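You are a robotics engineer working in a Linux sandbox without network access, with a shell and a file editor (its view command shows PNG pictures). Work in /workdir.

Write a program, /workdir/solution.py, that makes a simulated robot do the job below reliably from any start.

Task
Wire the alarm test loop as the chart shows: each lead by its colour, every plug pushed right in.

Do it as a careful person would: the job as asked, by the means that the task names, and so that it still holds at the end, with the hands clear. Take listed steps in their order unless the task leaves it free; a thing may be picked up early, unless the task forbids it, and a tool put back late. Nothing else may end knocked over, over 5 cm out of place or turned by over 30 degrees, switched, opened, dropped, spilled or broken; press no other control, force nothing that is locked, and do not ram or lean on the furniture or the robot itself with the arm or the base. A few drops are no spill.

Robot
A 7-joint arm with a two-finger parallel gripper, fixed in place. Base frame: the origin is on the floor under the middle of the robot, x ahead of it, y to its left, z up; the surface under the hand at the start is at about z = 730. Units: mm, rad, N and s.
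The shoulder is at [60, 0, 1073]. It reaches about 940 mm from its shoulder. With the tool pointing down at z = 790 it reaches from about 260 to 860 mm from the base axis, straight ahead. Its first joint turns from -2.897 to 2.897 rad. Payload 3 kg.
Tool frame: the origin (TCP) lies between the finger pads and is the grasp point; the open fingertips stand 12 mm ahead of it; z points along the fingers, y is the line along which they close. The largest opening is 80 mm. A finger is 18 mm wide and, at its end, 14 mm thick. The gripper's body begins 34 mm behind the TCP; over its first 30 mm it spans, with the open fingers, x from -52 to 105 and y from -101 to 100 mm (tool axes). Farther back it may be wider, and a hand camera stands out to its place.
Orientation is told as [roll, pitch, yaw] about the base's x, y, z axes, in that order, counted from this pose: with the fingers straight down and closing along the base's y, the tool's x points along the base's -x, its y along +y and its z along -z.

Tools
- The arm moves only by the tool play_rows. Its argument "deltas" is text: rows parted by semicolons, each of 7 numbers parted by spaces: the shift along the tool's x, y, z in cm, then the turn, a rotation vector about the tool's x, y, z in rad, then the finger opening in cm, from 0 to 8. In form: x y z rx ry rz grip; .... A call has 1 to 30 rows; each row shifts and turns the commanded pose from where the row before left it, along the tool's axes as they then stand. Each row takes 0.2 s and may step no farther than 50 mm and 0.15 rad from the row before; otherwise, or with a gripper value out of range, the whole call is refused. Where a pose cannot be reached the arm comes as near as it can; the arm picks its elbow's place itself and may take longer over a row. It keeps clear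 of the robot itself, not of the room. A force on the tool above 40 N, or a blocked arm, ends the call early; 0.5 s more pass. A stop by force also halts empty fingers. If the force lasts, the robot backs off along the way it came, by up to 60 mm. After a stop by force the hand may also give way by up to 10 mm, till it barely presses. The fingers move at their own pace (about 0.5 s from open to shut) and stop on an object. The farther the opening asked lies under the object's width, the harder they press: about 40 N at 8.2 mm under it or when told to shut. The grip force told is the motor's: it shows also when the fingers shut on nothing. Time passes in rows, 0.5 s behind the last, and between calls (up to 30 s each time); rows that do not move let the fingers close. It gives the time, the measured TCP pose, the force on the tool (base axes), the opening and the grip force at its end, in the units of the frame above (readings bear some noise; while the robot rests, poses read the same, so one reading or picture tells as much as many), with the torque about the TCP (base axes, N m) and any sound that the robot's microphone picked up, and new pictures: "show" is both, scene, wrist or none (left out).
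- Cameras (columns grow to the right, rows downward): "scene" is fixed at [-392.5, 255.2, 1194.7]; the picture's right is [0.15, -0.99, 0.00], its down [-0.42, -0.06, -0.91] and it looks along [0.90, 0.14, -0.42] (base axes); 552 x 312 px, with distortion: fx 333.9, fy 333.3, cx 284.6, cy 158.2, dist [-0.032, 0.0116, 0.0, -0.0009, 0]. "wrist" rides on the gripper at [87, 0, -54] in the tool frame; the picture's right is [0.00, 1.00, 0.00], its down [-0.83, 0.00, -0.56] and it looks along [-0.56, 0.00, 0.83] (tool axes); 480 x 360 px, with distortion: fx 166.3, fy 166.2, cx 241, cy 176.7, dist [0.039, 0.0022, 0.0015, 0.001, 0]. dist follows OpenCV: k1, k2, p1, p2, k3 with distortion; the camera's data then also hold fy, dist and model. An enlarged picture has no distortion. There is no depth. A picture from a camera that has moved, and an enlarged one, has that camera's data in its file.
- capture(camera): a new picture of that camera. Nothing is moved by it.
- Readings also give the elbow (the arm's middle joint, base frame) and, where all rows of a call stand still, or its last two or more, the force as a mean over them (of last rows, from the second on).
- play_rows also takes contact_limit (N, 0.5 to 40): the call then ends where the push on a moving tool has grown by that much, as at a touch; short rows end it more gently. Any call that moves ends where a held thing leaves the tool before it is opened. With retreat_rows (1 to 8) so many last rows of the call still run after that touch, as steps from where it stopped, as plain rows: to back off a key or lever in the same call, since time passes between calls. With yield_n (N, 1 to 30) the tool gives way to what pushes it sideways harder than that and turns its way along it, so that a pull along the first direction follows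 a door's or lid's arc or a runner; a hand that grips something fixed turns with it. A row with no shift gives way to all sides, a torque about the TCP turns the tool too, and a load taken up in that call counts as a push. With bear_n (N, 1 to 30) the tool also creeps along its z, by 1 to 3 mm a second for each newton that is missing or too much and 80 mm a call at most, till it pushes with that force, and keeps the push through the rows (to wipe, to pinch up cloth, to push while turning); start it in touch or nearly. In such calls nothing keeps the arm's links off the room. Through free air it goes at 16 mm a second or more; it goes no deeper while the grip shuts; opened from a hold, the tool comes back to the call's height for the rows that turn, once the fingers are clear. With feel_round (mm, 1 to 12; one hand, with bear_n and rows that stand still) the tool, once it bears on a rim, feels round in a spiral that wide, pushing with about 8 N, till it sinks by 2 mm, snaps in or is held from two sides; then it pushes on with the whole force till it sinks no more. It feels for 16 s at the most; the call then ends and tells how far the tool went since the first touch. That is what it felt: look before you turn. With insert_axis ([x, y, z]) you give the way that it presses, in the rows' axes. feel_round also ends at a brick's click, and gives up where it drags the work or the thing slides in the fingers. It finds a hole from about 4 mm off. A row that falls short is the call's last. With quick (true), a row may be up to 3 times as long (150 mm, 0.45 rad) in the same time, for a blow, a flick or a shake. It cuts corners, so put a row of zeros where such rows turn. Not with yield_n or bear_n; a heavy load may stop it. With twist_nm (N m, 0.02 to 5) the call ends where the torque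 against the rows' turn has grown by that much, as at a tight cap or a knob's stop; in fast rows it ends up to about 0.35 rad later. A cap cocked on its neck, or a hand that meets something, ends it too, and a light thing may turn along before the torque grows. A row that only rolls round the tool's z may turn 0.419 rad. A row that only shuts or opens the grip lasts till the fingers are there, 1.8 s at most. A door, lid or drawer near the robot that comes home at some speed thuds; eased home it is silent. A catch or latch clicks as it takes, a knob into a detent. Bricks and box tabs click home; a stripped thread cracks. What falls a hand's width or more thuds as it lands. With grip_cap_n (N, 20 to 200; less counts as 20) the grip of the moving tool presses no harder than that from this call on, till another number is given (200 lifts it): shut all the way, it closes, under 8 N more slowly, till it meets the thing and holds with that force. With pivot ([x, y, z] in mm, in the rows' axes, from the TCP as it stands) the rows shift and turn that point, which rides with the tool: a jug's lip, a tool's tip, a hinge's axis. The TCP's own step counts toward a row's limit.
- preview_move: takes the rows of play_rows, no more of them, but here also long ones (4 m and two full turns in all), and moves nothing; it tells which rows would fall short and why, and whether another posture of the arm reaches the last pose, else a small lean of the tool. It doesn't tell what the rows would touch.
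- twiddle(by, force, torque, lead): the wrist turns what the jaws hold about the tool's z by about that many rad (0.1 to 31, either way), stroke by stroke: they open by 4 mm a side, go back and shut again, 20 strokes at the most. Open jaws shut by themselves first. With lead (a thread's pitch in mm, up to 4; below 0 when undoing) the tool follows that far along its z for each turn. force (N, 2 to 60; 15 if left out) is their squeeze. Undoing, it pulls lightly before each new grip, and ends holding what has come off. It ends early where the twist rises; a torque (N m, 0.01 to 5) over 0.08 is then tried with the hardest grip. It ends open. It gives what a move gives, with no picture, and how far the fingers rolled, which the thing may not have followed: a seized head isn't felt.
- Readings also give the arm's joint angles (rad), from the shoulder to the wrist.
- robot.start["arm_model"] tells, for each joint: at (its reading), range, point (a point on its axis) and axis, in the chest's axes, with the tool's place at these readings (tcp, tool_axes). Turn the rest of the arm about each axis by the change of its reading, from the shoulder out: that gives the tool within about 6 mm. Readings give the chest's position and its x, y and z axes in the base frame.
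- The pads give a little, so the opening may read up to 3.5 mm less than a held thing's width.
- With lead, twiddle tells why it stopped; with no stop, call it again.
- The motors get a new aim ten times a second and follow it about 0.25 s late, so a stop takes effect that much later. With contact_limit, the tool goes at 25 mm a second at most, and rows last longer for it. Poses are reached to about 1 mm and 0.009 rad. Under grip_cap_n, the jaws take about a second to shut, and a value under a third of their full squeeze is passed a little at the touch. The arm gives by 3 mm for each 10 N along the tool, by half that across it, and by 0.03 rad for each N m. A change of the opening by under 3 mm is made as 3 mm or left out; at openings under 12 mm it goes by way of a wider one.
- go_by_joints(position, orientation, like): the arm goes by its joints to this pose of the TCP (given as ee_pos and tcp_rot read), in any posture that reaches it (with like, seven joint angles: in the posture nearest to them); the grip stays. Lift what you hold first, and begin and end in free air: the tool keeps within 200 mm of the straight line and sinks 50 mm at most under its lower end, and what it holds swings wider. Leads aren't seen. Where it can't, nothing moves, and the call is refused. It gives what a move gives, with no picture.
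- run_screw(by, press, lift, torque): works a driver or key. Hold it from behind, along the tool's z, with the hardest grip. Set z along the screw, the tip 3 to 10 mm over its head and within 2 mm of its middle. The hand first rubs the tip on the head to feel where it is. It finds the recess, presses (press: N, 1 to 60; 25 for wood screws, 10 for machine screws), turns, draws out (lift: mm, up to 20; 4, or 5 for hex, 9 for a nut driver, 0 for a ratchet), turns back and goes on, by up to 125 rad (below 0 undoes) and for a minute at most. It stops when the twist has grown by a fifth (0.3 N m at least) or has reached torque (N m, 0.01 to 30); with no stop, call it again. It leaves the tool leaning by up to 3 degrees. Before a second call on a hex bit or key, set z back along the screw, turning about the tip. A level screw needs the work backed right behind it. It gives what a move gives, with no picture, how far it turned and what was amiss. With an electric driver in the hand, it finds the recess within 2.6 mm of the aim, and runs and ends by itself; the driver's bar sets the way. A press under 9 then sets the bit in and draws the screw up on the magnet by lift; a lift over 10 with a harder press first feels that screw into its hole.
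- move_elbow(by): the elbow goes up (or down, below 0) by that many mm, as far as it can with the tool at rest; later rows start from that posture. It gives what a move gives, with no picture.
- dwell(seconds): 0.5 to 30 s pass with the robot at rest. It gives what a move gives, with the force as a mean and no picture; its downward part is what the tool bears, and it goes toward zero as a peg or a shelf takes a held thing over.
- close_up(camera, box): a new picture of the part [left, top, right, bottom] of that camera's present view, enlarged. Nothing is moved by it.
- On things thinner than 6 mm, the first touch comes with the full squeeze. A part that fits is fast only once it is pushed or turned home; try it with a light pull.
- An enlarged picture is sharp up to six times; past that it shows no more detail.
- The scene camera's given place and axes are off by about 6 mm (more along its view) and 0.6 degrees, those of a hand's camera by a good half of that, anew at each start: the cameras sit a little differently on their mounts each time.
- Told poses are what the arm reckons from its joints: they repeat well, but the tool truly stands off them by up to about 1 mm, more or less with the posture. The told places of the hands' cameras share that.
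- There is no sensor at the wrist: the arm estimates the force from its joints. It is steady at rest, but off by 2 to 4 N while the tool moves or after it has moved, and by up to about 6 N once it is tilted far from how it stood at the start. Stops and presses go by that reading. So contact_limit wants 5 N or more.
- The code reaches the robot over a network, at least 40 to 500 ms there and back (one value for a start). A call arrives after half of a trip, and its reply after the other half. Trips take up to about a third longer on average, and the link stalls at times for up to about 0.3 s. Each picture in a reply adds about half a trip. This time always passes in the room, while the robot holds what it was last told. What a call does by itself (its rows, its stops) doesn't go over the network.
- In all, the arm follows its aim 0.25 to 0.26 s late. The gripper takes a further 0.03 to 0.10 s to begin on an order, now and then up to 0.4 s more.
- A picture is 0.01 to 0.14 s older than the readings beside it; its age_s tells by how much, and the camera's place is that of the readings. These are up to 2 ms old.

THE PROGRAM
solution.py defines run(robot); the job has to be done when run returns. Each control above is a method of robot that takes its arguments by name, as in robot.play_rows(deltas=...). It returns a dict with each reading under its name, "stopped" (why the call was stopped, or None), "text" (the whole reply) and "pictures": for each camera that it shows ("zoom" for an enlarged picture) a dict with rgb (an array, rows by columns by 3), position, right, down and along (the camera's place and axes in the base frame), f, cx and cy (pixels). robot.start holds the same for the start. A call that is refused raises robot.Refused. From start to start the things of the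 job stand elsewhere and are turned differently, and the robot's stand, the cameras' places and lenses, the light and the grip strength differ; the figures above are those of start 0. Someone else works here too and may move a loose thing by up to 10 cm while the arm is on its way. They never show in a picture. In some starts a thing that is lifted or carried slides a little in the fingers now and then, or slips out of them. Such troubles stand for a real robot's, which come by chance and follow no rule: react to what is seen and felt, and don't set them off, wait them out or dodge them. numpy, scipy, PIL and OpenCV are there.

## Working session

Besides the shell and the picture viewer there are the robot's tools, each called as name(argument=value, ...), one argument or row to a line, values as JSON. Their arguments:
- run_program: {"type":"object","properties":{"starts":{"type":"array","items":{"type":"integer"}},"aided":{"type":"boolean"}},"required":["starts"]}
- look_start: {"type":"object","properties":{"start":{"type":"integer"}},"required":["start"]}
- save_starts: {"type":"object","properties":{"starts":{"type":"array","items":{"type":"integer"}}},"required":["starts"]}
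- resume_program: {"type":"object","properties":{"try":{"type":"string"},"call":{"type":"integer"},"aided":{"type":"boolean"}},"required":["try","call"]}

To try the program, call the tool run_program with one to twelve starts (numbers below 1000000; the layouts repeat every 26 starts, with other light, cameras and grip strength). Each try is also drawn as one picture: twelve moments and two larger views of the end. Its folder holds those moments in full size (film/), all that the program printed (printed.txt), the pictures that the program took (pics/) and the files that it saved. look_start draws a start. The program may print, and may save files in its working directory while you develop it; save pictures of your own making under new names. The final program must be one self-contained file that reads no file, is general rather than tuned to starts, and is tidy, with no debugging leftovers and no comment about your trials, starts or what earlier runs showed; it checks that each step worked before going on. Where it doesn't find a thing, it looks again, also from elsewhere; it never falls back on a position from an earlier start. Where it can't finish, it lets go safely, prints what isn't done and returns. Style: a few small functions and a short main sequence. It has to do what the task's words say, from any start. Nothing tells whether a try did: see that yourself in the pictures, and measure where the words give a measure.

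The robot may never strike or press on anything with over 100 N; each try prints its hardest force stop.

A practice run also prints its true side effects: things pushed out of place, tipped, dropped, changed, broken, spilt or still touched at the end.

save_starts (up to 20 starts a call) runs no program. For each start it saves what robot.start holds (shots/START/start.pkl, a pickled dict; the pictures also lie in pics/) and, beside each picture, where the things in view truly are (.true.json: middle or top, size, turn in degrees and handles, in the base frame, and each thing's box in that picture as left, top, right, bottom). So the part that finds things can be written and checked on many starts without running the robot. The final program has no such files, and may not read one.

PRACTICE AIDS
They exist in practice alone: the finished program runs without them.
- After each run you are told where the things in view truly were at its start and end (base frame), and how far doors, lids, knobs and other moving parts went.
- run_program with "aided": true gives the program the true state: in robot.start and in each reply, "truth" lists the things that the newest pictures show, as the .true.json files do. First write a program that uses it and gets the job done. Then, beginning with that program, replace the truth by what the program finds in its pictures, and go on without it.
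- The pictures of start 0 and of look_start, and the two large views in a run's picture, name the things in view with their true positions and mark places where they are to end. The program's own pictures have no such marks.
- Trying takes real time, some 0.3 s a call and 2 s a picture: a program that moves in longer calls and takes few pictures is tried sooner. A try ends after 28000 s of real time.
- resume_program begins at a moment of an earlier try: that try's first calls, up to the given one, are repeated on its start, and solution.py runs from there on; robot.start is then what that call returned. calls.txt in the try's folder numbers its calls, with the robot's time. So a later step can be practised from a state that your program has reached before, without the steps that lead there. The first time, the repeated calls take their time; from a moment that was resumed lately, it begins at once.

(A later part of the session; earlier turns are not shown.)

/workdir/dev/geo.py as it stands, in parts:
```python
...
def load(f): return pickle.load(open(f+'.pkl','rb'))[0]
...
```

```bash
cd /workdir && ls -la . src dev runs | head -100 && cat src/a_arm.py src/b_row.py dev/t_survey.py
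```

```text
.:
total 44
drwxr-xr-x  8 agent agent  4096 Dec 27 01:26 .
drwxr-xr-x 22 root  root   4096 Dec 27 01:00 ..
drwxr-xr-x  2 agent agent  4096 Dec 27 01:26 dev
drwxr-xr-x  2 agent agent  4096 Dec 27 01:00 pics
drwxr-xr-x 25 agent agent  4096 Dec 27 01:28 runs
drwxr-xr-x 28 agent agent  4096 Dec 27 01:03 shots
-rw-r--r--  1 agent agent 11267 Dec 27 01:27 solution.py
drwxr-xr-x  2 agent agent  4096 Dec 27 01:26 src
drwxr-xr-x  3 agent agent  4096 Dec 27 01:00 start0

dev:
total 16048
drwxr-xr-x 2 agent agent    4096 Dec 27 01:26 .
drwxr-xr-x 8 agent agent    4096 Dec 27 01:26 ..
-rw-r--r-- 1 agent agent    4377 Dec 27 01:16 base.py
-rw-r--r-- 1 agent agent    1077 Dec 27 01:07 geo.py
-rw-r--r-- 1 agent agent    1209 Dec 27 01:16 hand.py
-rw-r--r-- 1 agent agent 2025849 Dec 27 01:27 m.png
-rw-r--r-- 1 agent agent     674 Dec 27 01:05 mont.py
-rw-r--r-- 1 agent agent 3353120 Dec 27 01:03 sc0.png
-rw-r--r-- 1 agent agent 3832527 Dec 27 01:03 sc1.png
-rw-r--r-- 1 agent agent    1287 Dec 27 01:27 t_survey.py
-rw-r--r-- 1 agent agent 3368501 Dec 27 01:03 w0.png
-rw-r--r-- 1 agent agent 3809659 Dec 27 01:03 w1.png

runs:
total 100
drwxr-xr-x 25 agent agent 4096 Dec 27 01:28 .
drwxr-xr-x  8 agent agent 4096 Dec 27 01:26 ..
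drwxr-xr-x  4 agent agent 4096 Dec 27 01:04 003_start0
drwxr-xr-x  4 agent agent 4096 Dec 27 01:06 004_start0
drwxr-xr-x  4 agent agent 4096 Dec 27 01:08 005_start0
drwxr-xr-x  4 agent agent 4096 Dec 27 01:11 006_start0
drwxr-xr-x  4 agent agent 4096 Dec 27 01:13 007_start0
drwxr-xr-x  4 agent agent 4096 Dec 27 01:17 008_start0
drwxr-xr-x  4 agent agent 4096 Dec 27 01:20 009_start0
drwxr-xr-x  4 agent agent 4096 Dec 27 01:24 010_start0
drwxr-xr-x  4 agent agent 4096 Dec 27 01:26 011_start0
drwxr-xr-x  4 agent agent 4096 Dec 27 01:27 011_start12
drwxr-xr-x  4 agent agent 4096 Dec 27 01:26 011_start5
drwxr-xr-x  4 agent agent 4096 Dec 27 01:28 012_start1
drwxr-xr-x  4 agent agent 4096 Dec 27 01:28 012_start10
drwxr-xr-x  4 agent agent 4096 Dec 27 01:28 012_start11
drwxr-xr-x  4 agent agent 4096 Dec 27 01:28 012_start13
drwxr-xr-x  4 agent agent 4096 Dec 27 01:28 012_start14
drwxr-xr-x  4 agent agent 4096 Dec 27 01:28 012_start2
drwxr-xr-x  4 agent agent 4096 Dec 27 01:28 012_start3
drwxr-xr-x  4 agent agent 4096 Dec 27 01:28 012_start4
drwxr-xr-x  4 agent agent 4096 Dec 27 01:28 012_start6
drwxr-xr-x  4 agent agent 4096 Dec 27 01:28 012_start7
drwxr-xr-x  4 agent agent 4096 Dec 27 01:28 012_start8
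drwxr-xr-x  4 agent agent 4096 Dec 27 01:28 012_start9

src:
total 24
drwxr-xr-x 2 agent agent 4096 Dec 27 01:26 .
drwxr-xr-x 8 agent agent 4096 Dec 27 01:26 ..
-rw-r--r-- 1 agent agent 5608 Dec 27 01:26 a_arm.py
-rw-r--r-- 1 agent agent 4372 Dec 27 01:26 b_row.py
"""Wire the alarm test loop: read the chart, then push each lead's plugs into their sockets."""
import cv2
import numpy as np
from scipy import ndimage, optimize
from scipy.spatial.transform import Rotation

DEG = np.pi / 180
UP = np.array([0.0, 0.0, 1.0])
TOOL_DOWN = np.diag([-1.0, 1.0, -1.0])


# ---------------------------------------------------------------- geometry

def turn(axis, angle):
    return Rotation.from_euler(axis, angle).as_matrix()


def heading(yaw):
    return np.array([np.cos(yaw), np.sin(yaw), 0.0])


def wrap(angle):
    return (angle + np.pi) % (2 * np.pi) - np.pi


def tool(yaw, lean=0.0, roll=0.0):
    """Tool axes: the camera faces yaw, the fingers lean that way, and all rolls about that line."""
    return turn('z', yaw) @ turn('x', roll) @ TOOL_DOWN @ turn('y', -lean)


def grid(xs, ys):
    """Points (x, y, 0), rows along ys and columns along xs."""
    x, y = np.meshgrid(xs, ys)
    return np.stack([x, y, np.zeros_like(x)], -1).astype(float)


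class View:
    """A picture of the hand camera, its told pose set right by a small shift and turn."""

    def __init__(self, picture, fix):
        self.picture = picture
        self.rgb = picture['rgb']
        axes = np.array([picture[k] for k in ('right', 'down', 'along')]).T
        self.eye = picture['position'] + axes @ fix[:3]
        self.axes = axes @ Rotation.from_rotvec(fix[3:]).as_matrix()

    def project(self, points):
        p, local = self.picture, (np.asarray(points) - self.eye) @ self.axes
        depth = np.maximum(local[..., 2], 1e-3)
        x, y = np.clip(local[..., 0] / depth, -9, 9), np.clip(local[..., 1] / depth, -9, 9)
        k1, k2, p1, p2, k3 = p.get('dist', np.zeros(5))
        r = x * x + y * y
        gain = 1 + r * (k1 + r * (k2 + r * k3))
        u = x * gain + 2 * p1 * x * y + p2 * (r + 2 * x * x)
        v = y * gain + 2 * p2 * x * y + p1 * (r + 2 * y * y)
        return np.stack([p['cx'] + p['f'] * u, p['cy'] + p.get('fy', p['f']) * v], -1)

    def sees(self, points, margin=0):
        uv = self.project(points)
        return ((uv >= margin) & (uv <= np.array(self.rgb.shape[1::-1]) - 1 - margin)).all(-1)

    def sample(self, points, image=None):
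        """The picture, or a map of its size, at a two-dimensional array of points."""
        uv = self.project(points).astype(np.float32)
        return cv2.remap(self.rgb if image is None else image, uv[..., 0], uv[..., 1],
                         cv2.INTER_LINEAR, borderMode=cv2.BORDER_REPLICATE)


# ---------------------------------------------------------------- the arm

class Arm:
    """Straight moves to poses in the base frame, the jaws, and the hand camera."""

    def __init__(self, robot):
        self.robot = robot
        self.fix = np.zeros(6)
        self.opening = 80.0
        self.note(robot.start)
        self.aim = self.pos, self.rot
        lens = robot.start['pictures']['wrist']
        self.lens = dict(lens, position=self.rot.T @ (lens['position'] - self.pos),
                         **{k: self.rot.T @ lens[k] for k in ('right', 'down', 'along')})

    def note(self, reply):
        self.reply = reply
        self.pos = np.array(reply['ee_pos'], float)
        self.rot = turn('xyz', reply['tcp_rot']) @ TOOL_DOWN
        self.gap = reply['finger_gap']
        self.force = np.array(reply.get('mean force', reply['wrist_force']), float)

    def rows(self, poses, step, swing=0.14):
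        """Rows from the commanded pose through the poses, each with the pose that it ends at."""
        (pos, rot), rows = self.aim, []
        for goal, axes in poses:
            spin = Rotation.from_matrix(rot.T @ axes).as_rotvec()
            count = int(np.ceil(max(np.linalg.norm(goal - pos) / step, np.linalg.norm(spin) / swing, 1)))
            shift = (goal - pos) / count
            for _ in range(count):
                numbers = np.r_[rot.T @ shift / 10, spin / count, self.opening / 10]
                pos, rot = pos + shift, rot @ Rotation.from_rotvec(spin / count).as_matrix()
                rows.append((' '.join('%.5f' % n for n in numbers), (pos, rot)))
        return rows

    def move(self, *poses, step=40, **options):
        """Go through the poses; False if the call was stopped on the way."""
        rows = self.rows(poses, step)
        for first in range(0, len(rows), 30):
            part = rows[first:first + 30]
            self.note(self.robot.play_rows(deltas=';'.join(text for text, _ in part), **options))
            self.aim = part[-1][1]
            if self.reply['stopped']:
                self.aim = self.pos, self.rot
                return False
        return True

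    def jaws(self, opening):
        self.opening = opening
        self.move(self.aim, self.aim)

    def reaches(self, *poses):
        rows = self.rows(poses, 300, 1.0)
        return 'would fall short' not in self.robot.preview_move(deltas=';'.join(t for t, _ in rows))

    def look(self, box=None):
        if box is None:
            return View(self.robot.capture(camera='wrist')['pictures']['wrist'], self.fix)
        reply = self.robot.close_up(camera='wrist', box=[int(b) for b in box])
        return View(reply['pictures']['zoom'], self.fix)

    def look_at(self, point, zoom):
        """An enlarged picture with the point as near its middle as can be."""
        full = np.array(self.lens['rgb'].shape[1::-1])
        size = np.round(full / zoom)
        middle = View(self.lens, self.fix).project(self.rot.T @ (point - self.pos))
        corner = np.clip(np.round(middle - size / 2), 0, full - size)
        return self.look([*corner, *(corner + size)])


# ---------------------------------------------------------------- the row of sockets

DEVICE_PITCH, SOCKET_PAIR = 133.0, 58.0
SOCKET_X = np.array([(i // 2 - 2) * DEVICE_PITCH + (i % 2 - 0.5) * SOCKET_PAIR for i in range(10)])
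SOCKET_HEIGHT, SOCKET_RADIUS = 31.0, 7.3
BENCH_GUESS = 730.0


class Row:
    """The devices' frame: x along the row, y into the sockets, z up from the bench top."""

    def __init__(self, x, y, z, angle):
        self.numbers = np.array([x, y, z, angle])
        self.origin, self.angle, self.axes = self.numbers[:3], angle, turn('z', angle)
        self.inward = self.axes[:, 1]
        self.facing = angle + np.pi / 2
        self.sockets = self.to_base(np.c_[SOCKET_X, np.zeros(10), np.full(10, SOCKET_HEIGHT)])

    def to_base(self, points):
        return self.origin + np.asarray(points) @ self.axes.T

    def to_row(self, points):
        return (np.asarray(points) - self.origin) @ self.axes

    def pose(self, point, yaw=0.0, lean=0.0, roll=0.0):
        """A tool pose at a point of this frame, its yaw counted from facing the sockets."""
        return self.to_base(point), tool(self.facing + yaw, lean, roll)


def spot_row(view, yaw):
    """A rough Row from one far view: ten dark spots, spaced as the sockets are, facing the camera."""
    level = BENCH_GUESS + SOCKET_HEIGHT
    flat = grid(np.arange(-520, 520, 2), np.arange(20, 460, 2)) @ turn('z', yaw - np.pi / 2).T
    points = flat + np.r_[view.eye[:2], level]
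    light = np.log(view.sample(points).max(-1) + 8.0)
    dark = ndimage.grey_closing(ndimage.gaussian_filter(light, 1), 13) - ndimage.gaussian_filter(light, 1)
    dark = ndimage.gaussian_filter(dark, 1.5) - ndimage.gaussian_filter(dark, 6)
    peaks = (dark == ndimage.maximum_filter(dark, 9)) & (dark > 0.06) & view.sees(points)
    spots = points[peaks][np.argsort(-dark[peaks])[:200], :2]
    best, best_score = None, 7.0
    for i, j in ((0, 9), (1, 8), (0, 7), (2, 9)):
        span = spots[None] - spots[:, None]
        length = np.linalg.norm(span, axis=-1)
        fitting = (abs(length / (SOCKET_X[j] - SOCKET_X[i]) - 1) < 0.03) & (span @ heading(yaw - np.pi / 2)[:2] > length / 2)
        for a, b in zip(*np.nonzero(fitting)):
            places = spots[a] + np.outer(SOCKET_X - SOCKET_X[i], span[a, b]) / (SOCKET_X[j] - SOCKET_X[i])
            misses = np.linalg.norm(places[:, None] - spots, axis=-1).min(1)
            score = np.exp(-(misses / 6) ** 2).sum() - 20 * abs(length[a, b] / (SOCKET_X[j] - SOCKET_X[i]) - 1)
            if score > best_score:
                best, best_score = Row(*places.mean(0), BENCH_GUESS, np.arctan2(*span[a, b][::-1])), score
    return best


def socket_marks(view, row, reach):
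    """(socket, pixel) for each empty socket that shows within reach of where the row has it."""
    cell, marks = 0.4, []
    side = np.arange(-26, 27) * cell
    radius = np.hypot(*np.meshgrid(side, side))
    pattern = np.clip(radius - SOCKET_RADIUS + 0.5, 0, 1).astype(np.float32)
    wide = np.arange(-26 - int(reach / cell), 27 + int(reach / cell)) * cell
    face = np.array([row.axes[:, 0], UP, row.inward])
    for index, socket in enumerate(row.sockets):
        ray = socket - view.eye
        if not view.sees(socket, 14) or ray @ row.inward < 0.4 * np.linalg.norm(ray):
            continue
        patch = view.sample(socket + grid(wide, wide) @ face).mean(-1).astype(np.float32)
        match = cv2.matchTemplate(patch, pattern, cv2.TM_CCOEFF_NORMED)
        if match.max() > 0.8:
            peak = np.array(ndimage.center_of_mass(np.maximum(match - match.max() + 0.05, 0)))
            marks.append((index, view.project(socket + (wide[26] + cell * peak[::-1]) @ face[:2])))
    return marks


def fit_row(sightings, row):
    """The Row and the camera's mounting error that best explain the sockets seen, and the misfit."""
    def misfit(numbers):
        sockets = Row(*numbers[:4]).sockets
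        errors = [(View(picture, numbers[4:]).project(sockets[[i for i, _ in marks]]) - [m for _, m in marks])
                  * 170 / picture['f'] / 0.25 for picture, marks in sightings if marks]
        return np.r_[np.concatenate(errors).ravel(), numbers[4:7] / 3.0, numbers[7:] / 0.006]

    fit = optimize.least_squares(misfit, np.r_[row.numbers, np.zeros(6)], loss='soft_l1', x_scale='jac')
    return Row(*fit.x[:4]), fit.x[4:], np.median(abs(fit.fun))

import pickle
def run(robot):
    arm = Arm(robot); keep = {'truth': robot.start.get('truth')}
    arm.move((np.array([410, 380, 1000.]), tool(np.pi/2, 10*DEG)))
    v = arm.look(); keep['first'] = v.picture
    row = spot_row(v, np.pi/2); print('rough', row and row.numbers.round(2).tolist())
    if row is None: row = Row(420, 525, 730, 0)
    S = []; keep['cal'] = []
    for pt, yaw, lean, roll in [((0,-110,150),0,20,0),((-190,-70,110),45,10,0),((-190,-60,90),0,25,0),((-130,-70,120),-45,10,0),((130,-70,120),45,10,0),((190,-60,90),0,0,0),((190,-70,110),-45,20,0)]:
        arm.move(row.pose(pt, yaw*DEG, lean*DEG, roll*DEG))
        v = arm.look(); m = socket_marks(v, row, 9); S.append((v.picture, m))
        z = arm.look([120,90,360,270]); keep['cal'] += [v.picture, z.picture]
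    row, arm.fix, err = fit_row(S, row); print('ROW', row.numbers.round(3).tolist(), arm.fix[:3].round(2), (arm.fix[3:]/DEG).round(2), err)
    keep['row'] = row.numbers; keep['fix'] = arm.fix
    arm.move(row.pose((0,-70,260),0,45*DEG))
    keep['chart'] = [arm.look([90,20,390,245]).picture]
    keep['top'] = []
    for x in (-240, -20, 200):
        arm.move(row.pose((x,-95,200),0,-12*DEG))
        keep['top'] += [arm.look([90,5,390,230]).picture]
    pickle.dump(keep, open('keep.pkl','wb'))
```

```bash
cd /workdir && cat dev/base.py dev/geo.py dev/hand.py dev/mont.py; cat shots/0/pics/000_scene.true.json | head -60
```

```text
import numpy as np, cv2, pickle, time
from scipy.spatial.transform import Rotation as Rot
R0 = np.diag([-1.0, 1.0, -1.0])
def rot_of(rpy): return Rot.from_euler('xyz', rpy).as_matrix() @ R0
def tool(yaw, lean=0.0, roll=0.0):
    # lean>0: the fingers point toward the tool's -x (away from the camera)
    return Rot.from_euler('z', yaw).as_matrix() @ R0 @ Rot.from_euler('y', -lean).as_matrix() @ Rot.from_euler('x', roll).as_matrix()
class Arm:
    def __init__(s, robot):
        s.r = robot; s.take(robot.start); s.grip = 8.0; s.cp, s.cR = s.p, s.R
    def take(s, o):
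        s.o = o; s.p = np.array(o['ee_pos'], float); s.R = rot_of(o['tcp_rot']); return o
    def rows(s, ways, step=45., turn=0.14):
        p, R = s.cp, s.cR; out = []
        for (q, Q) in ways:
            q = np.array(q, float)
            rv = Rot.from_matrix(R.T @ Q).as_rotvec()
            n = int(max(1, np.ceil(np.linalg.norm(q - p) / step), np.ceil(np.linalg.norm(rv) / turn)))
            d = (q - p) / n
            for i in range(n):
                out.append(np.r_[R.T @ d / 10, rv / n, s.grip]); R = R @ Rot.from_rotvec(rv / n).as_matrix()
            p = q
        return out
    def play(s, rows, **kw):
        for i in range(0, len(rows), 30):
            o = s.take(s.r.play_rows(deltas=';'.join(' '.join('%.5f' % v for v in r) for r in rows[i:i+30]), **kw))
            for r in rows[i:i+30]:
                s.cp = s.cp + s.cR @ np.array(r[:3])*10; s.cR = s.cR @ Rot.from_rotvec(r[3:6]).as_matrix()
            if o['stopped']: print('STOP', o['stopped']); s.cp, s.cR = s.p, s.R; break
        return o
    def go(s, p, R, step=45., **kw):
        o = s.play(s.rows([(p, R)], step), **kw)
        print('go', np.round(p,1), 'err', np.round(s.p-p,1), 'rot err', np.round(Rot.from_matrix(s.R.T@R).as_rotvec(),3), 'F', o['wrist_force'], 't', o['time'], 'gap', o['finger_gap'], [l for l in o['text'].split('\n') if 'heard' in l])
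        return o
    def shot(s, name, box=None, cam='wrist'):
        o = s.r.capture(camera=cam) if box is None else s.r.close_up(camera=cam, box=box)
        pic = o['pictures'][cam if box is None else 'zoom']
        cv2.imwrite(name + '.png', pic['rgb'][..., ::-1]); pickle.dump((pic, s.p, s.R, o.get('truth')), open(name + '.pkl', 'wb'))
        s.last=o
        return pic
def proj(pic,P):
    P=np.asarray(P,float); d=P-pic['position']; z=d@pic['along']; x=d@pic['right']/z; y=d@pic['down']/z
    if 'dist' in pic:
        k1,k2,p1,p2,k3=pic['dist']; r=x*x+y*y; g=1+r*(k1+r*(k2+r*k3))
        x,y=x*g+2*p1*x*y+p2*(r+2*x*x), y*g+p1*(r+2*y*y)+2*p2*x*y
    return np.stack([pic['cx']+pic['f']*x, pic['cy']+pic.get('fy',pic['f'])*y],-1)
def sample(pic,P):
    uv=proj(pic,P).astype(np.float32); return cv2.remap(pic['rgb'],uv[...,0],uv[...,1],cv2.INTER_LINEAR)
def tri(rs):
    A=sum(np.eye(3)-np.outer(d,d) for o,d in rs); b=sum((np.eye(3)-np.outer(d,d))@o for o,d in rs)
    p=np.linalg.solve(A,b); return p,[round(np.linalg.norm(np.cross(p-o,d)),2) for o,d in rs]
def zoom_at(a,name,P,w):
    pic=dict(a.r.start['pictures']['wrist']); R0_=rot_of(a.r.start['tcp_rot']); T=a.R@R0_.T
    pic['position']=a.p+T@(pic['position']-np.array(a.r.start['ee_pos']))
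    for k in ('right','down','along'): pic[k]=T@pic[k]
    u,v=proj(pic,P); h=w*.75
    l=int(np.clip(u-w/2,0,480-w)); t=int(np.clip(v-h/2,0,360-h))
    return a.shot(name,[l,t,l+w,t+int(h)])
def disc(pic,P):
    g=np.arange(-22,22.01,.2); X,Z=np.meshgrid(g,g)
    im=sample(pic,P+np.stack([X,0*X,Z],-1)).astype(np.float32).mean(-1)
    t=np.arange(-10,10.01,.2); r=np.hypot(*np.meshgrid(t,t)); T=np.clip((r-7)/.4+.5,0,1).astype(np.float32)
    s=cv2.matchTemplate(im,T,cv2.TM_CCOEFF_NORMED); j,i=np.unravel_index(s.argmax(),s.shape)
    Q=P+np.array([g[i+50],0,g[j+50]]); d=Q-pic['position']; return (pic['position'],d/np.linalg.norm(d)),s.max()
def plugs(o,col): return [(t['centre'],t['yaw'],t['tilt']) for t in o['truth'] if t['name']==col+' plug']

def zoom_at(a,name,P,w):
    pic=dict(position=a.p+a.R@[87,0,-54],right=a.R@[0,1,0],down=a.R@[-.826,0,-.563],along=a.R@[-.563,0,.826],f=166.3,cx=241,cy=177)
    u,v=proj(pic,P); h=w*.75
    l=int(np.clip(u-w/2,0,480-w)); t=int(np.clip(v-h/2,0,360-h))
    return a.shot(name,[l,t,l+w,t+int(h)])
def jaws(a,g,**kw):
    a.grip=g; o=a.play([[0,0,0,0,0,0,g]]*2,**kw); print('jaws',o['finger_gap'],o['grasp_force'],o['wrist_force']); return o
import numpy as np, pickle, cv2
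def load(f): return pickle.load(open(f+'.pkl','rb'))[0]
def ray(pic,u,v):
    if 'dist' in pic:
        K=np.array([[pic['f'],0,pic['cx']],[0,pic['fy'],pic['cy']],[0,0,1]])
        x,y=cv2.undistortPoints(np.array([[[u,v]]],float),K,np.array(pic['dist'],float))[0,0]
    else: x,y=(u-pic['cx'])/pic['f'],(v-pic['cy'])/pic['f']
    d=x*pic['right']+y*pic['down']+pic['along']; return np.array(pic['position']),d/np.linalg.norm(d)
def tri(rs):
    A=sum(np.eye(3)-np.outer(d,d) for o,d in rs); b=sum((np.eye(3)-np.outer(d,d))@o for o,d in rs)
    p=np.linalg.solve(A,b); return np.round(p,1),[round(np.linalg.norm(np.cross(p-o,d)),2) for o,d in rs]
def hit(r,ax,val):
    o,d=r; return np.round(o+d*(val-o[ax])/d[ax],1)
def proj(pic,P):
    P=np.atleast_2d(np.array(P,float)); d=P-pic['position']; c=np.c_[d@pic['right'],d@pic['down'],d@pic['along']]
    K=np.array([[pic['f'],0,pic['cx']],[0,pic.get('fy',pic['f']),pic['cy']],[0,0,1]])
    return cv2.projectPoints(c,np.zeros(3),np.zeros(3),K,np.array(pic.get('dist',[0,0,0,0,0]),float))[0][:,0]
import numpy as np, itertools
exec(open('/workdir/dev/base.py').read())
def boxpts(lo,hi,s=4):
    g=[np.linspace(l,h,max(2,int(np.ceil((h-l)/s))+1)) for l,h in zip(lo,hi)]
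    P=np.array(list(itertools.product(*g))); return P[((P==lo)|(P==hi)).any(1)]
body=np.vstack([boxpts([-21,-101,-100],[21,101,-34]),boxpts([-52,-22,-90],[-21,22,-45])])
def fingers(g): return np.vstack([boxpts([-9,g/2,-34],[9,g/2+14,12]),boxpts([-9,-g/2-14,-34],[9,-g/2,12]),boxpts([-10,-g/2-26,-34],[10,g/2+26,-22])])
def height(s): return np.where(s>40,108,np.where(s>15,78+np.maximum(0,s-30),np.where(s>0,58,-100)))
for al in (0,20,30,40,50,60,70):
    g=max(22,(14+6+18*np.sin(np.radians(al)))/np.cos(np.radians(al)))
    out=[]
    for le in (10,20,28):
        for ro in (0,8,15,20):
            best=999
            for sg in (1,-1):
                R=tool(np.radians(al),np.radians(le),sg*np.radians(ro))
                P=np.vstack([body,fingers(g)])@R.T
                P-= R@[0,0,9]; P[:,2]-=(P[:,2].min()-1)
                for d in range(0,130):
                    if (P[:,2]>height(P[:,1]-d+3)+3).all(): break
                best=min(best,d)
            out.append(best)
    print(al,round(g),out[:4],out[4:8],out[8:])
import sys, cv2, numpy as np
out=sys.argv[1]; n=int(sys.argv[2]); sc=float(sys.argv[3])
L=[]
for f in sys.argv[4:]:
    im=cv2.imread(f)
    if im is None: print('missing',f); continue
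    im=cv2.resize(im,None,fx=sc,fy=sc,interpolation=cv2.INTER_CUBIC if sc>1 else cv2.INTER_AREA)
    cv2.putText(im,'/'.join(f.split('/')[-3:]).replace('runs/','').replace('pics/','').replace('.png',''),(3,12),0,0.42,(0,255,255),1); L.append(im)
H=max(i.shape[0] for i in L); W=max(i.shape[1] for i in L)
L=[np.pad(i,((0,H-i.shape[0]),(0,W-i.shape[1]),(0,0))) for i in L]
L+= [np.zeros_like(L[0])]*((-len(L))%n)
cv2.imwrite(out,np.vstack([np.hstack(L[i:i+n]) for i in range(0,len(L),n)]))
{"time_s": 0.0, "things": [{"name": "red lead", "centre": [317.0, 433.0, 733.0], "corners": [[116.0, 397.0, 737.0], [518.0, 466.0, 737.0], [518.0, 466.0, 737.0], [116.0, 397.0, 737.0]], "top_z": 737.0, "box": [249, 162, 260, 251]}, {"name": "red plug", "centre": [84.0, 392.0, 737.0], "size": [14.0, 14.0, 68.0], "yaw": 100.0, "tilt": 90, "foot_top_z": [729.0, 745.0], "box": [244, 251, 253, 277]}, {"name": "red plug", "centre": [550.0, 471.0, 737.0], "size": [14.0, 14.0, 68.0], "yaw": 100.0, "tilt": 90, "foot_top_z": [729.0, 745.0], "box": [258, 153, 263, 163]}, {"name": "yellow lead", "centre": [479.0, 299.0, 733.0], "corners": [[275.0, 291.0, 737.0], [682.0, 309.0, 737.0], [682.0, 309.0, 737.0], [275.0, 291.0, 737.0]], "top_z": 737.0, "box": [309, 146, 315, 211]}, {"name": "yellow plug", "centre": [243.0, 290.0, 737.0], "size": [14.0, 14.0, 68.0], "yaw": 92.0, "tilt": 90, "foot_top_z": [729.0, 745.0], "box": [306, 211, 312, 231]}, {"name": "yellow plug", "centre": [714.0, 310.0, 737.0], "size": [14.0, 14.0, 68.0], "yaw": 92.0, "tilt": 90, "foot_top_z": [729.0, 745.0], "box": [312, 138, 317, 146]}, {"name": "green lead", "centre": [422.0, 488.0, 733.0], "corners": [[218.0, 479.0, 737.0], [626.0, 498.0, 737.0], [626.0, 498.0, 737.0], [218.0, 479.0, 737.0]], "top_z": 737.0, "box": [226, 148, 258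, 217]}, {"name": "green plug", "centre": [186.0, 478.0, 737.0], "size": [14.0, 14.0, 68.0], "yaw": 93.0, "tilt": 90, "foot_top_z": [729.0, 745.0], "box": [216, 217, 227, 237]}, {"name": "green plug", "centre": [658.0, 499.0, 737.0], "size": [14.0, 14.0, 68.0], "yaw": 93.0, "tilt": 90, "foot_top_z": [729.0, 745.0], "box": [256, 141, 261, 149]}, {"name": "blue lead", "centre": [319.0, 343.0, 733.0], "corners": [[115.0, 343.0, 737.0], [523.0, 344.0, 737.0], [523.0, 344.0, 737.0], [115.0, 343.0, 737.0]], "top_z": 737.0, "box": [276, 165, 299, 254]}, {"name": "blue plug", "centre": [83.0, 343.0, 737.0], "size": [14.0, 14.0, 68.0], "yaw": 90.0, "tilt": 90, "foot_top_z": [729.0, 745.0], "box": [269, 254, 279, 281]}, {"name": "blue plug", "centre": [555.0, 344.0, 737.0], "size": [14.0, 14.0, 68.0], "yaw": 90.0, "tilt": 90, "foot_top_z": [729.0, 745.0], "box": [296, 156, 302, 166]}, {"name": "orange lead", "centre": [413.0, 411.0, 733.0], "corners": [[210.0, 385.0, 737.0], [615.0, 439.0, 737.0], [615.0, 439.0, 737.0], [210.0, 385.0, 737.0]], "top_z": 737.0, "box": [264, 151, 274, 224]}, {"name": "orange plug", "centre": [178.0, 381.0, 737.0], "size": [14.0, 14.0, 68.0], "yaw": 98.0, "tilt": 90, "foot_top_z": [729.0, 745.0], "box": [260, 223, 268, 245]}, {"name": "orange plug", "centre": [646.0, 443.0, 737.0], "size": [14.0, 14.0, 68.0], "yaw": 98.0, "tilt": 90, "foot_top_z": [729.0, 745.0], "box": [272, 142, 276, 151]}, {"name": "yellow dust cap", "centre": [-15.0, 370.0, 744.0], "size": [59.0, 59.0, 28.0], "yaw": 0.0, "tilt": 0, "foot_top_z": [730.0, 758.0], "box": [227, 290, 264, 322]}]}
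```

```bash
cd /workdir && cat > dev/lay.py <<'E'
import json, numpy as np, cv2
COL=dict(red=(0,0,220),yellow=(0,200,220),green=(0,160,0),blue=(220,80,0),orange=(0,130,255))
ims=[]
for n in range(26):
    T={}
    for c in ('scene','wrist'):
        for t in json.load(open(f'shots/{n}/pics/000_{c}.true.json'))['things']:
            T[(t['name'],tuple(t['centre']))]=t
    im=np.full((200,440,3),235,np.uint8)
    P=lambda x,y:(int((x+20)/2),int((600-y)/2))
    for t in T.values():
        c=t['name'].split()[0]
        if t['name'].endswith('plug'):
            a=np.radians(t['yaw']-90); d=np.array([np.cos(a),np.sin(a)])*34; p=np.array(t['centre'][:2])
            cv2.line(im,P(*(p-d)),P(*(p+d)),COL[c],5)
        elif t['name'].endswith('lead'):
            q=t['corners']; cv2.line(im,P(*q[0][:2]),P(*q[1][:2]),COL[c],1)
    cv2.line(im,P(-20,520),P(860,520),(0,0,0),1)
    cv2.putText(im,str(n),(3,14),0,.5,(0,0,0),1); cv2.rectangle(im,(0,0),(439,199),(0,0,0),1)
    ims.append(im)
ims+= [ims[0]*0]*2
cv2.imwrite('dev/m.png',np.vstack([np.hstack(ims[i:i+4]) for i in range(0,28,4)]))
E
python3 dev/lay.py; cat runs/012_start1/printed.txt; ls runs/012_start1 runs/012_start1/pics
```

```text
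rough [458.8, 522.2, 730.0, 0.0]
ROW [459.533, 519.967, 731.576, 0.0] [ 0.01 -2.27  2.48] [-0.26 -0.21 -0.07] 0.534549463173709
runs/012_start1:
calls.txt
film
film.png
keep.pkl
pics
printed.txt
solution.py

runs/012_start1/pics:
000_scene.json
000_scene.png
000_wrist.json
000_wrist.png
002_wrist.json
002_wrist.png
005_wrist.json
005_wrist.png
006_zoom.json
006_zoom.png
008_wrist.json
008_wrist.png
009_zoom.json
009_zoom.png
012_wrist.json
012_wrist.png
013_zoom.json
013_zoom.png
015_wrist.json
015_wrist.png
016_zoom.json
016_zoom.png
019_wrist.json
019_wrist.png
020_zoom.json
020_zoom.png
022_wrist.json
022_wrist.png
023_zoom.json
023_zoom.png
026_wrist.json
026_wrist.png
027_zoom.json
027_zoom.png
029_zoom.json
029_zoom.png
032_zoom.json
032_zoom.png
034_zoom.json
034_zoom.png
036_zoom.json
036_zoom.png
```

View /workdir/dev/m.png

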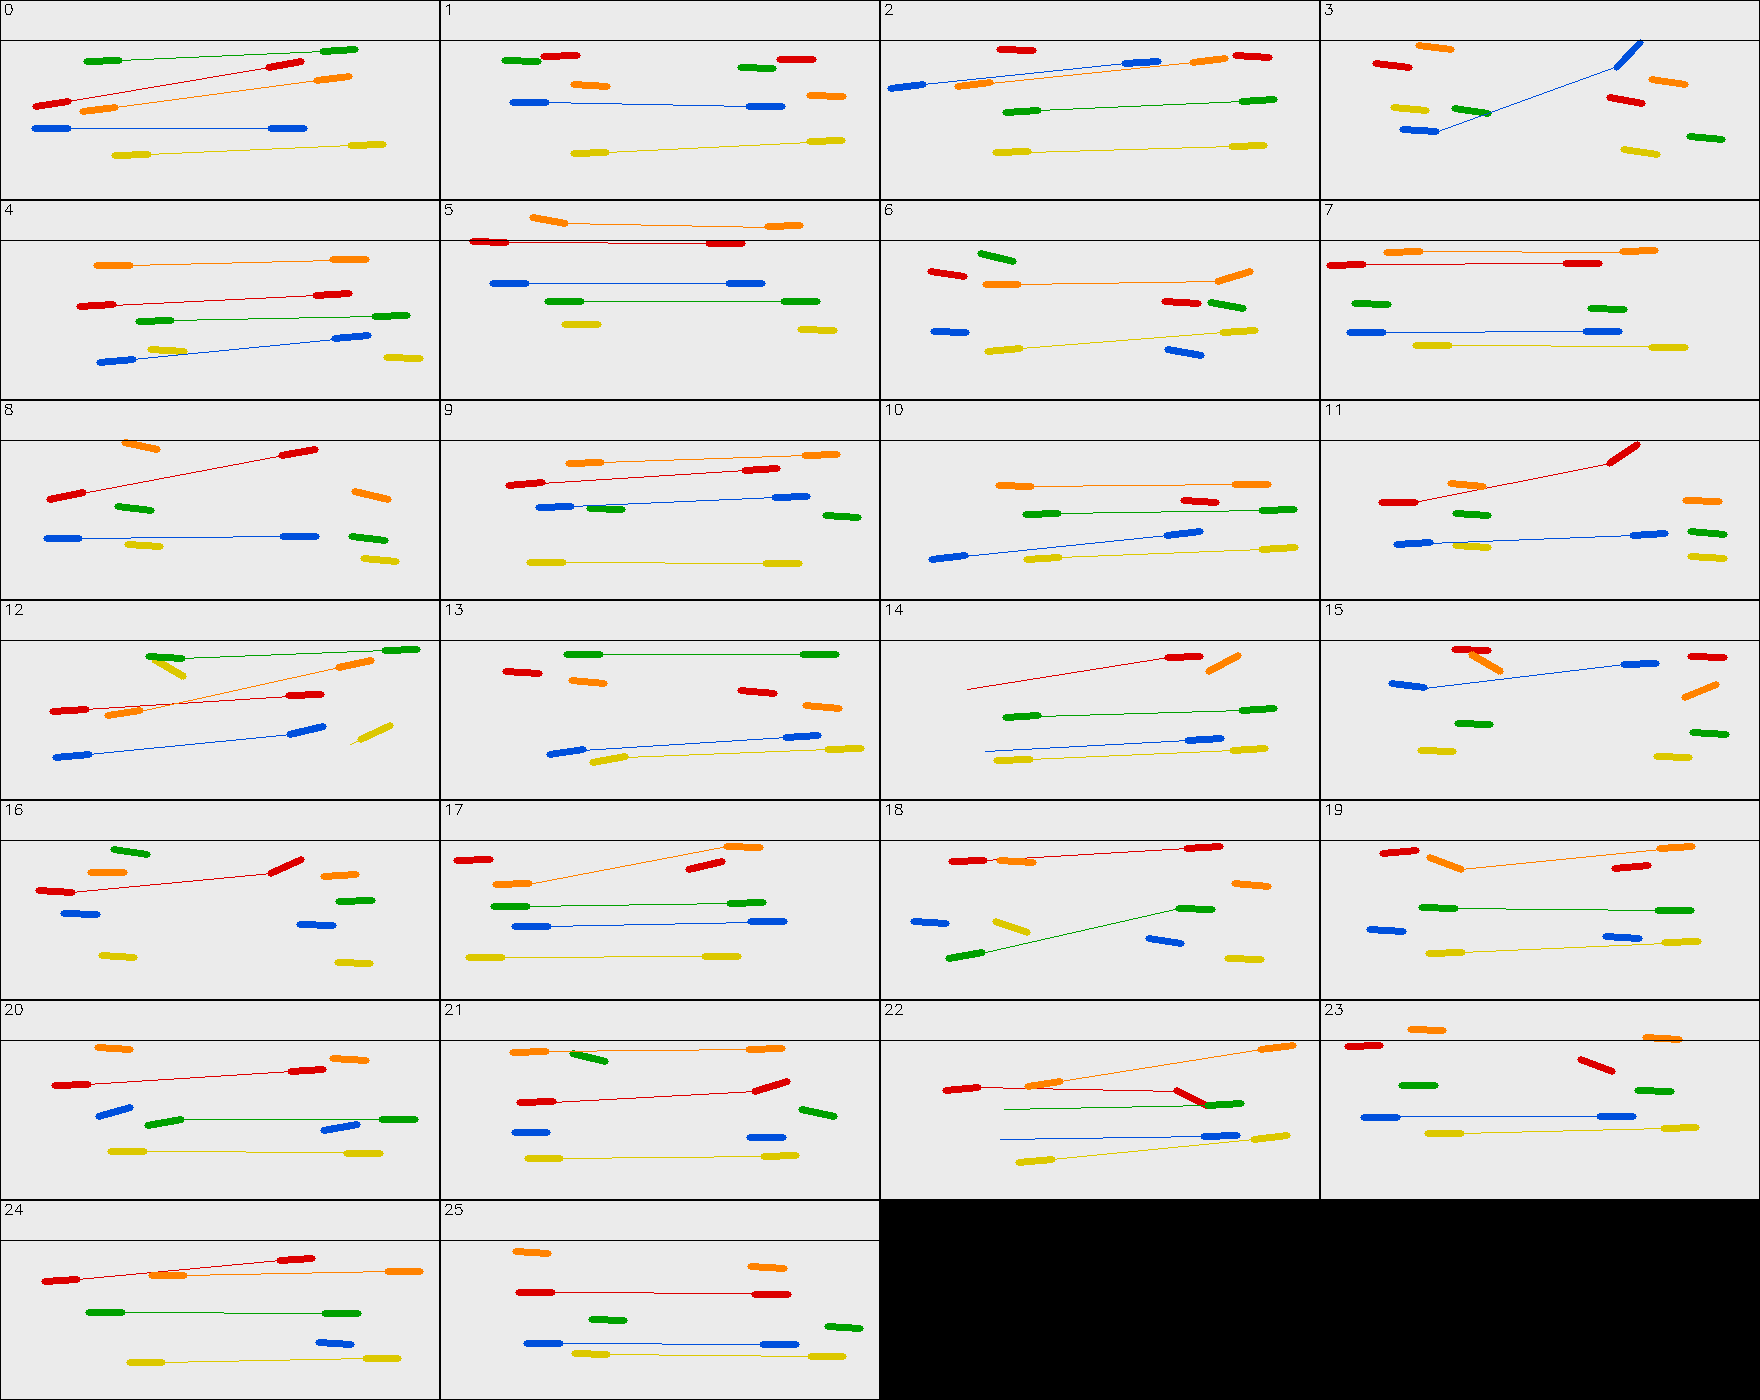

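```bash
cd /workdir && python3 dev/mont.py dev/m.png 4 0.9 $(for s in 1 3 6 8; do for k in 029 032 034 036; do ls runs/012_start$s/pics/*zoom.png | tail -4 | sed -n "$(( ($k==029)*1 ))p" 2>/dev/null; done; done 2>/dev/null) 2>/dev/null; python3 - <<'E'
import pickle, cv2, numpy as np
R=[]
for s in (1,3,6,8):
    k=pickle.load(open(f'/workdir/runs/012_start{s}/keep.pkl','rb'))
    R.append(np.hstack([p['rgb'] for p in k['chart']+k['top']]))
    print([p['rgb'].shape for p in k['chart']+k['top']], k['top'][0]['f'])
cv2.imwrite('/workdir/dev/m.png',np.vstack(R)[...,::-1])
E
```

```text
[(358, 480, 3), (358, 480, 3), (358, 480, 3), (358, 480, 3)] 272.4
[(358, 480, 3), (358, 480, 3), (358, 480, 3), (358, 480, 3)] 272.4
[(358, 480, 3), (358, 480, 3), (358, 480, 3), (358, 480, 3)] 272.4
[(358, 480, 3), (358, 480, 3), (358, 480, 3), (358, 480, 3)] 272.4
```

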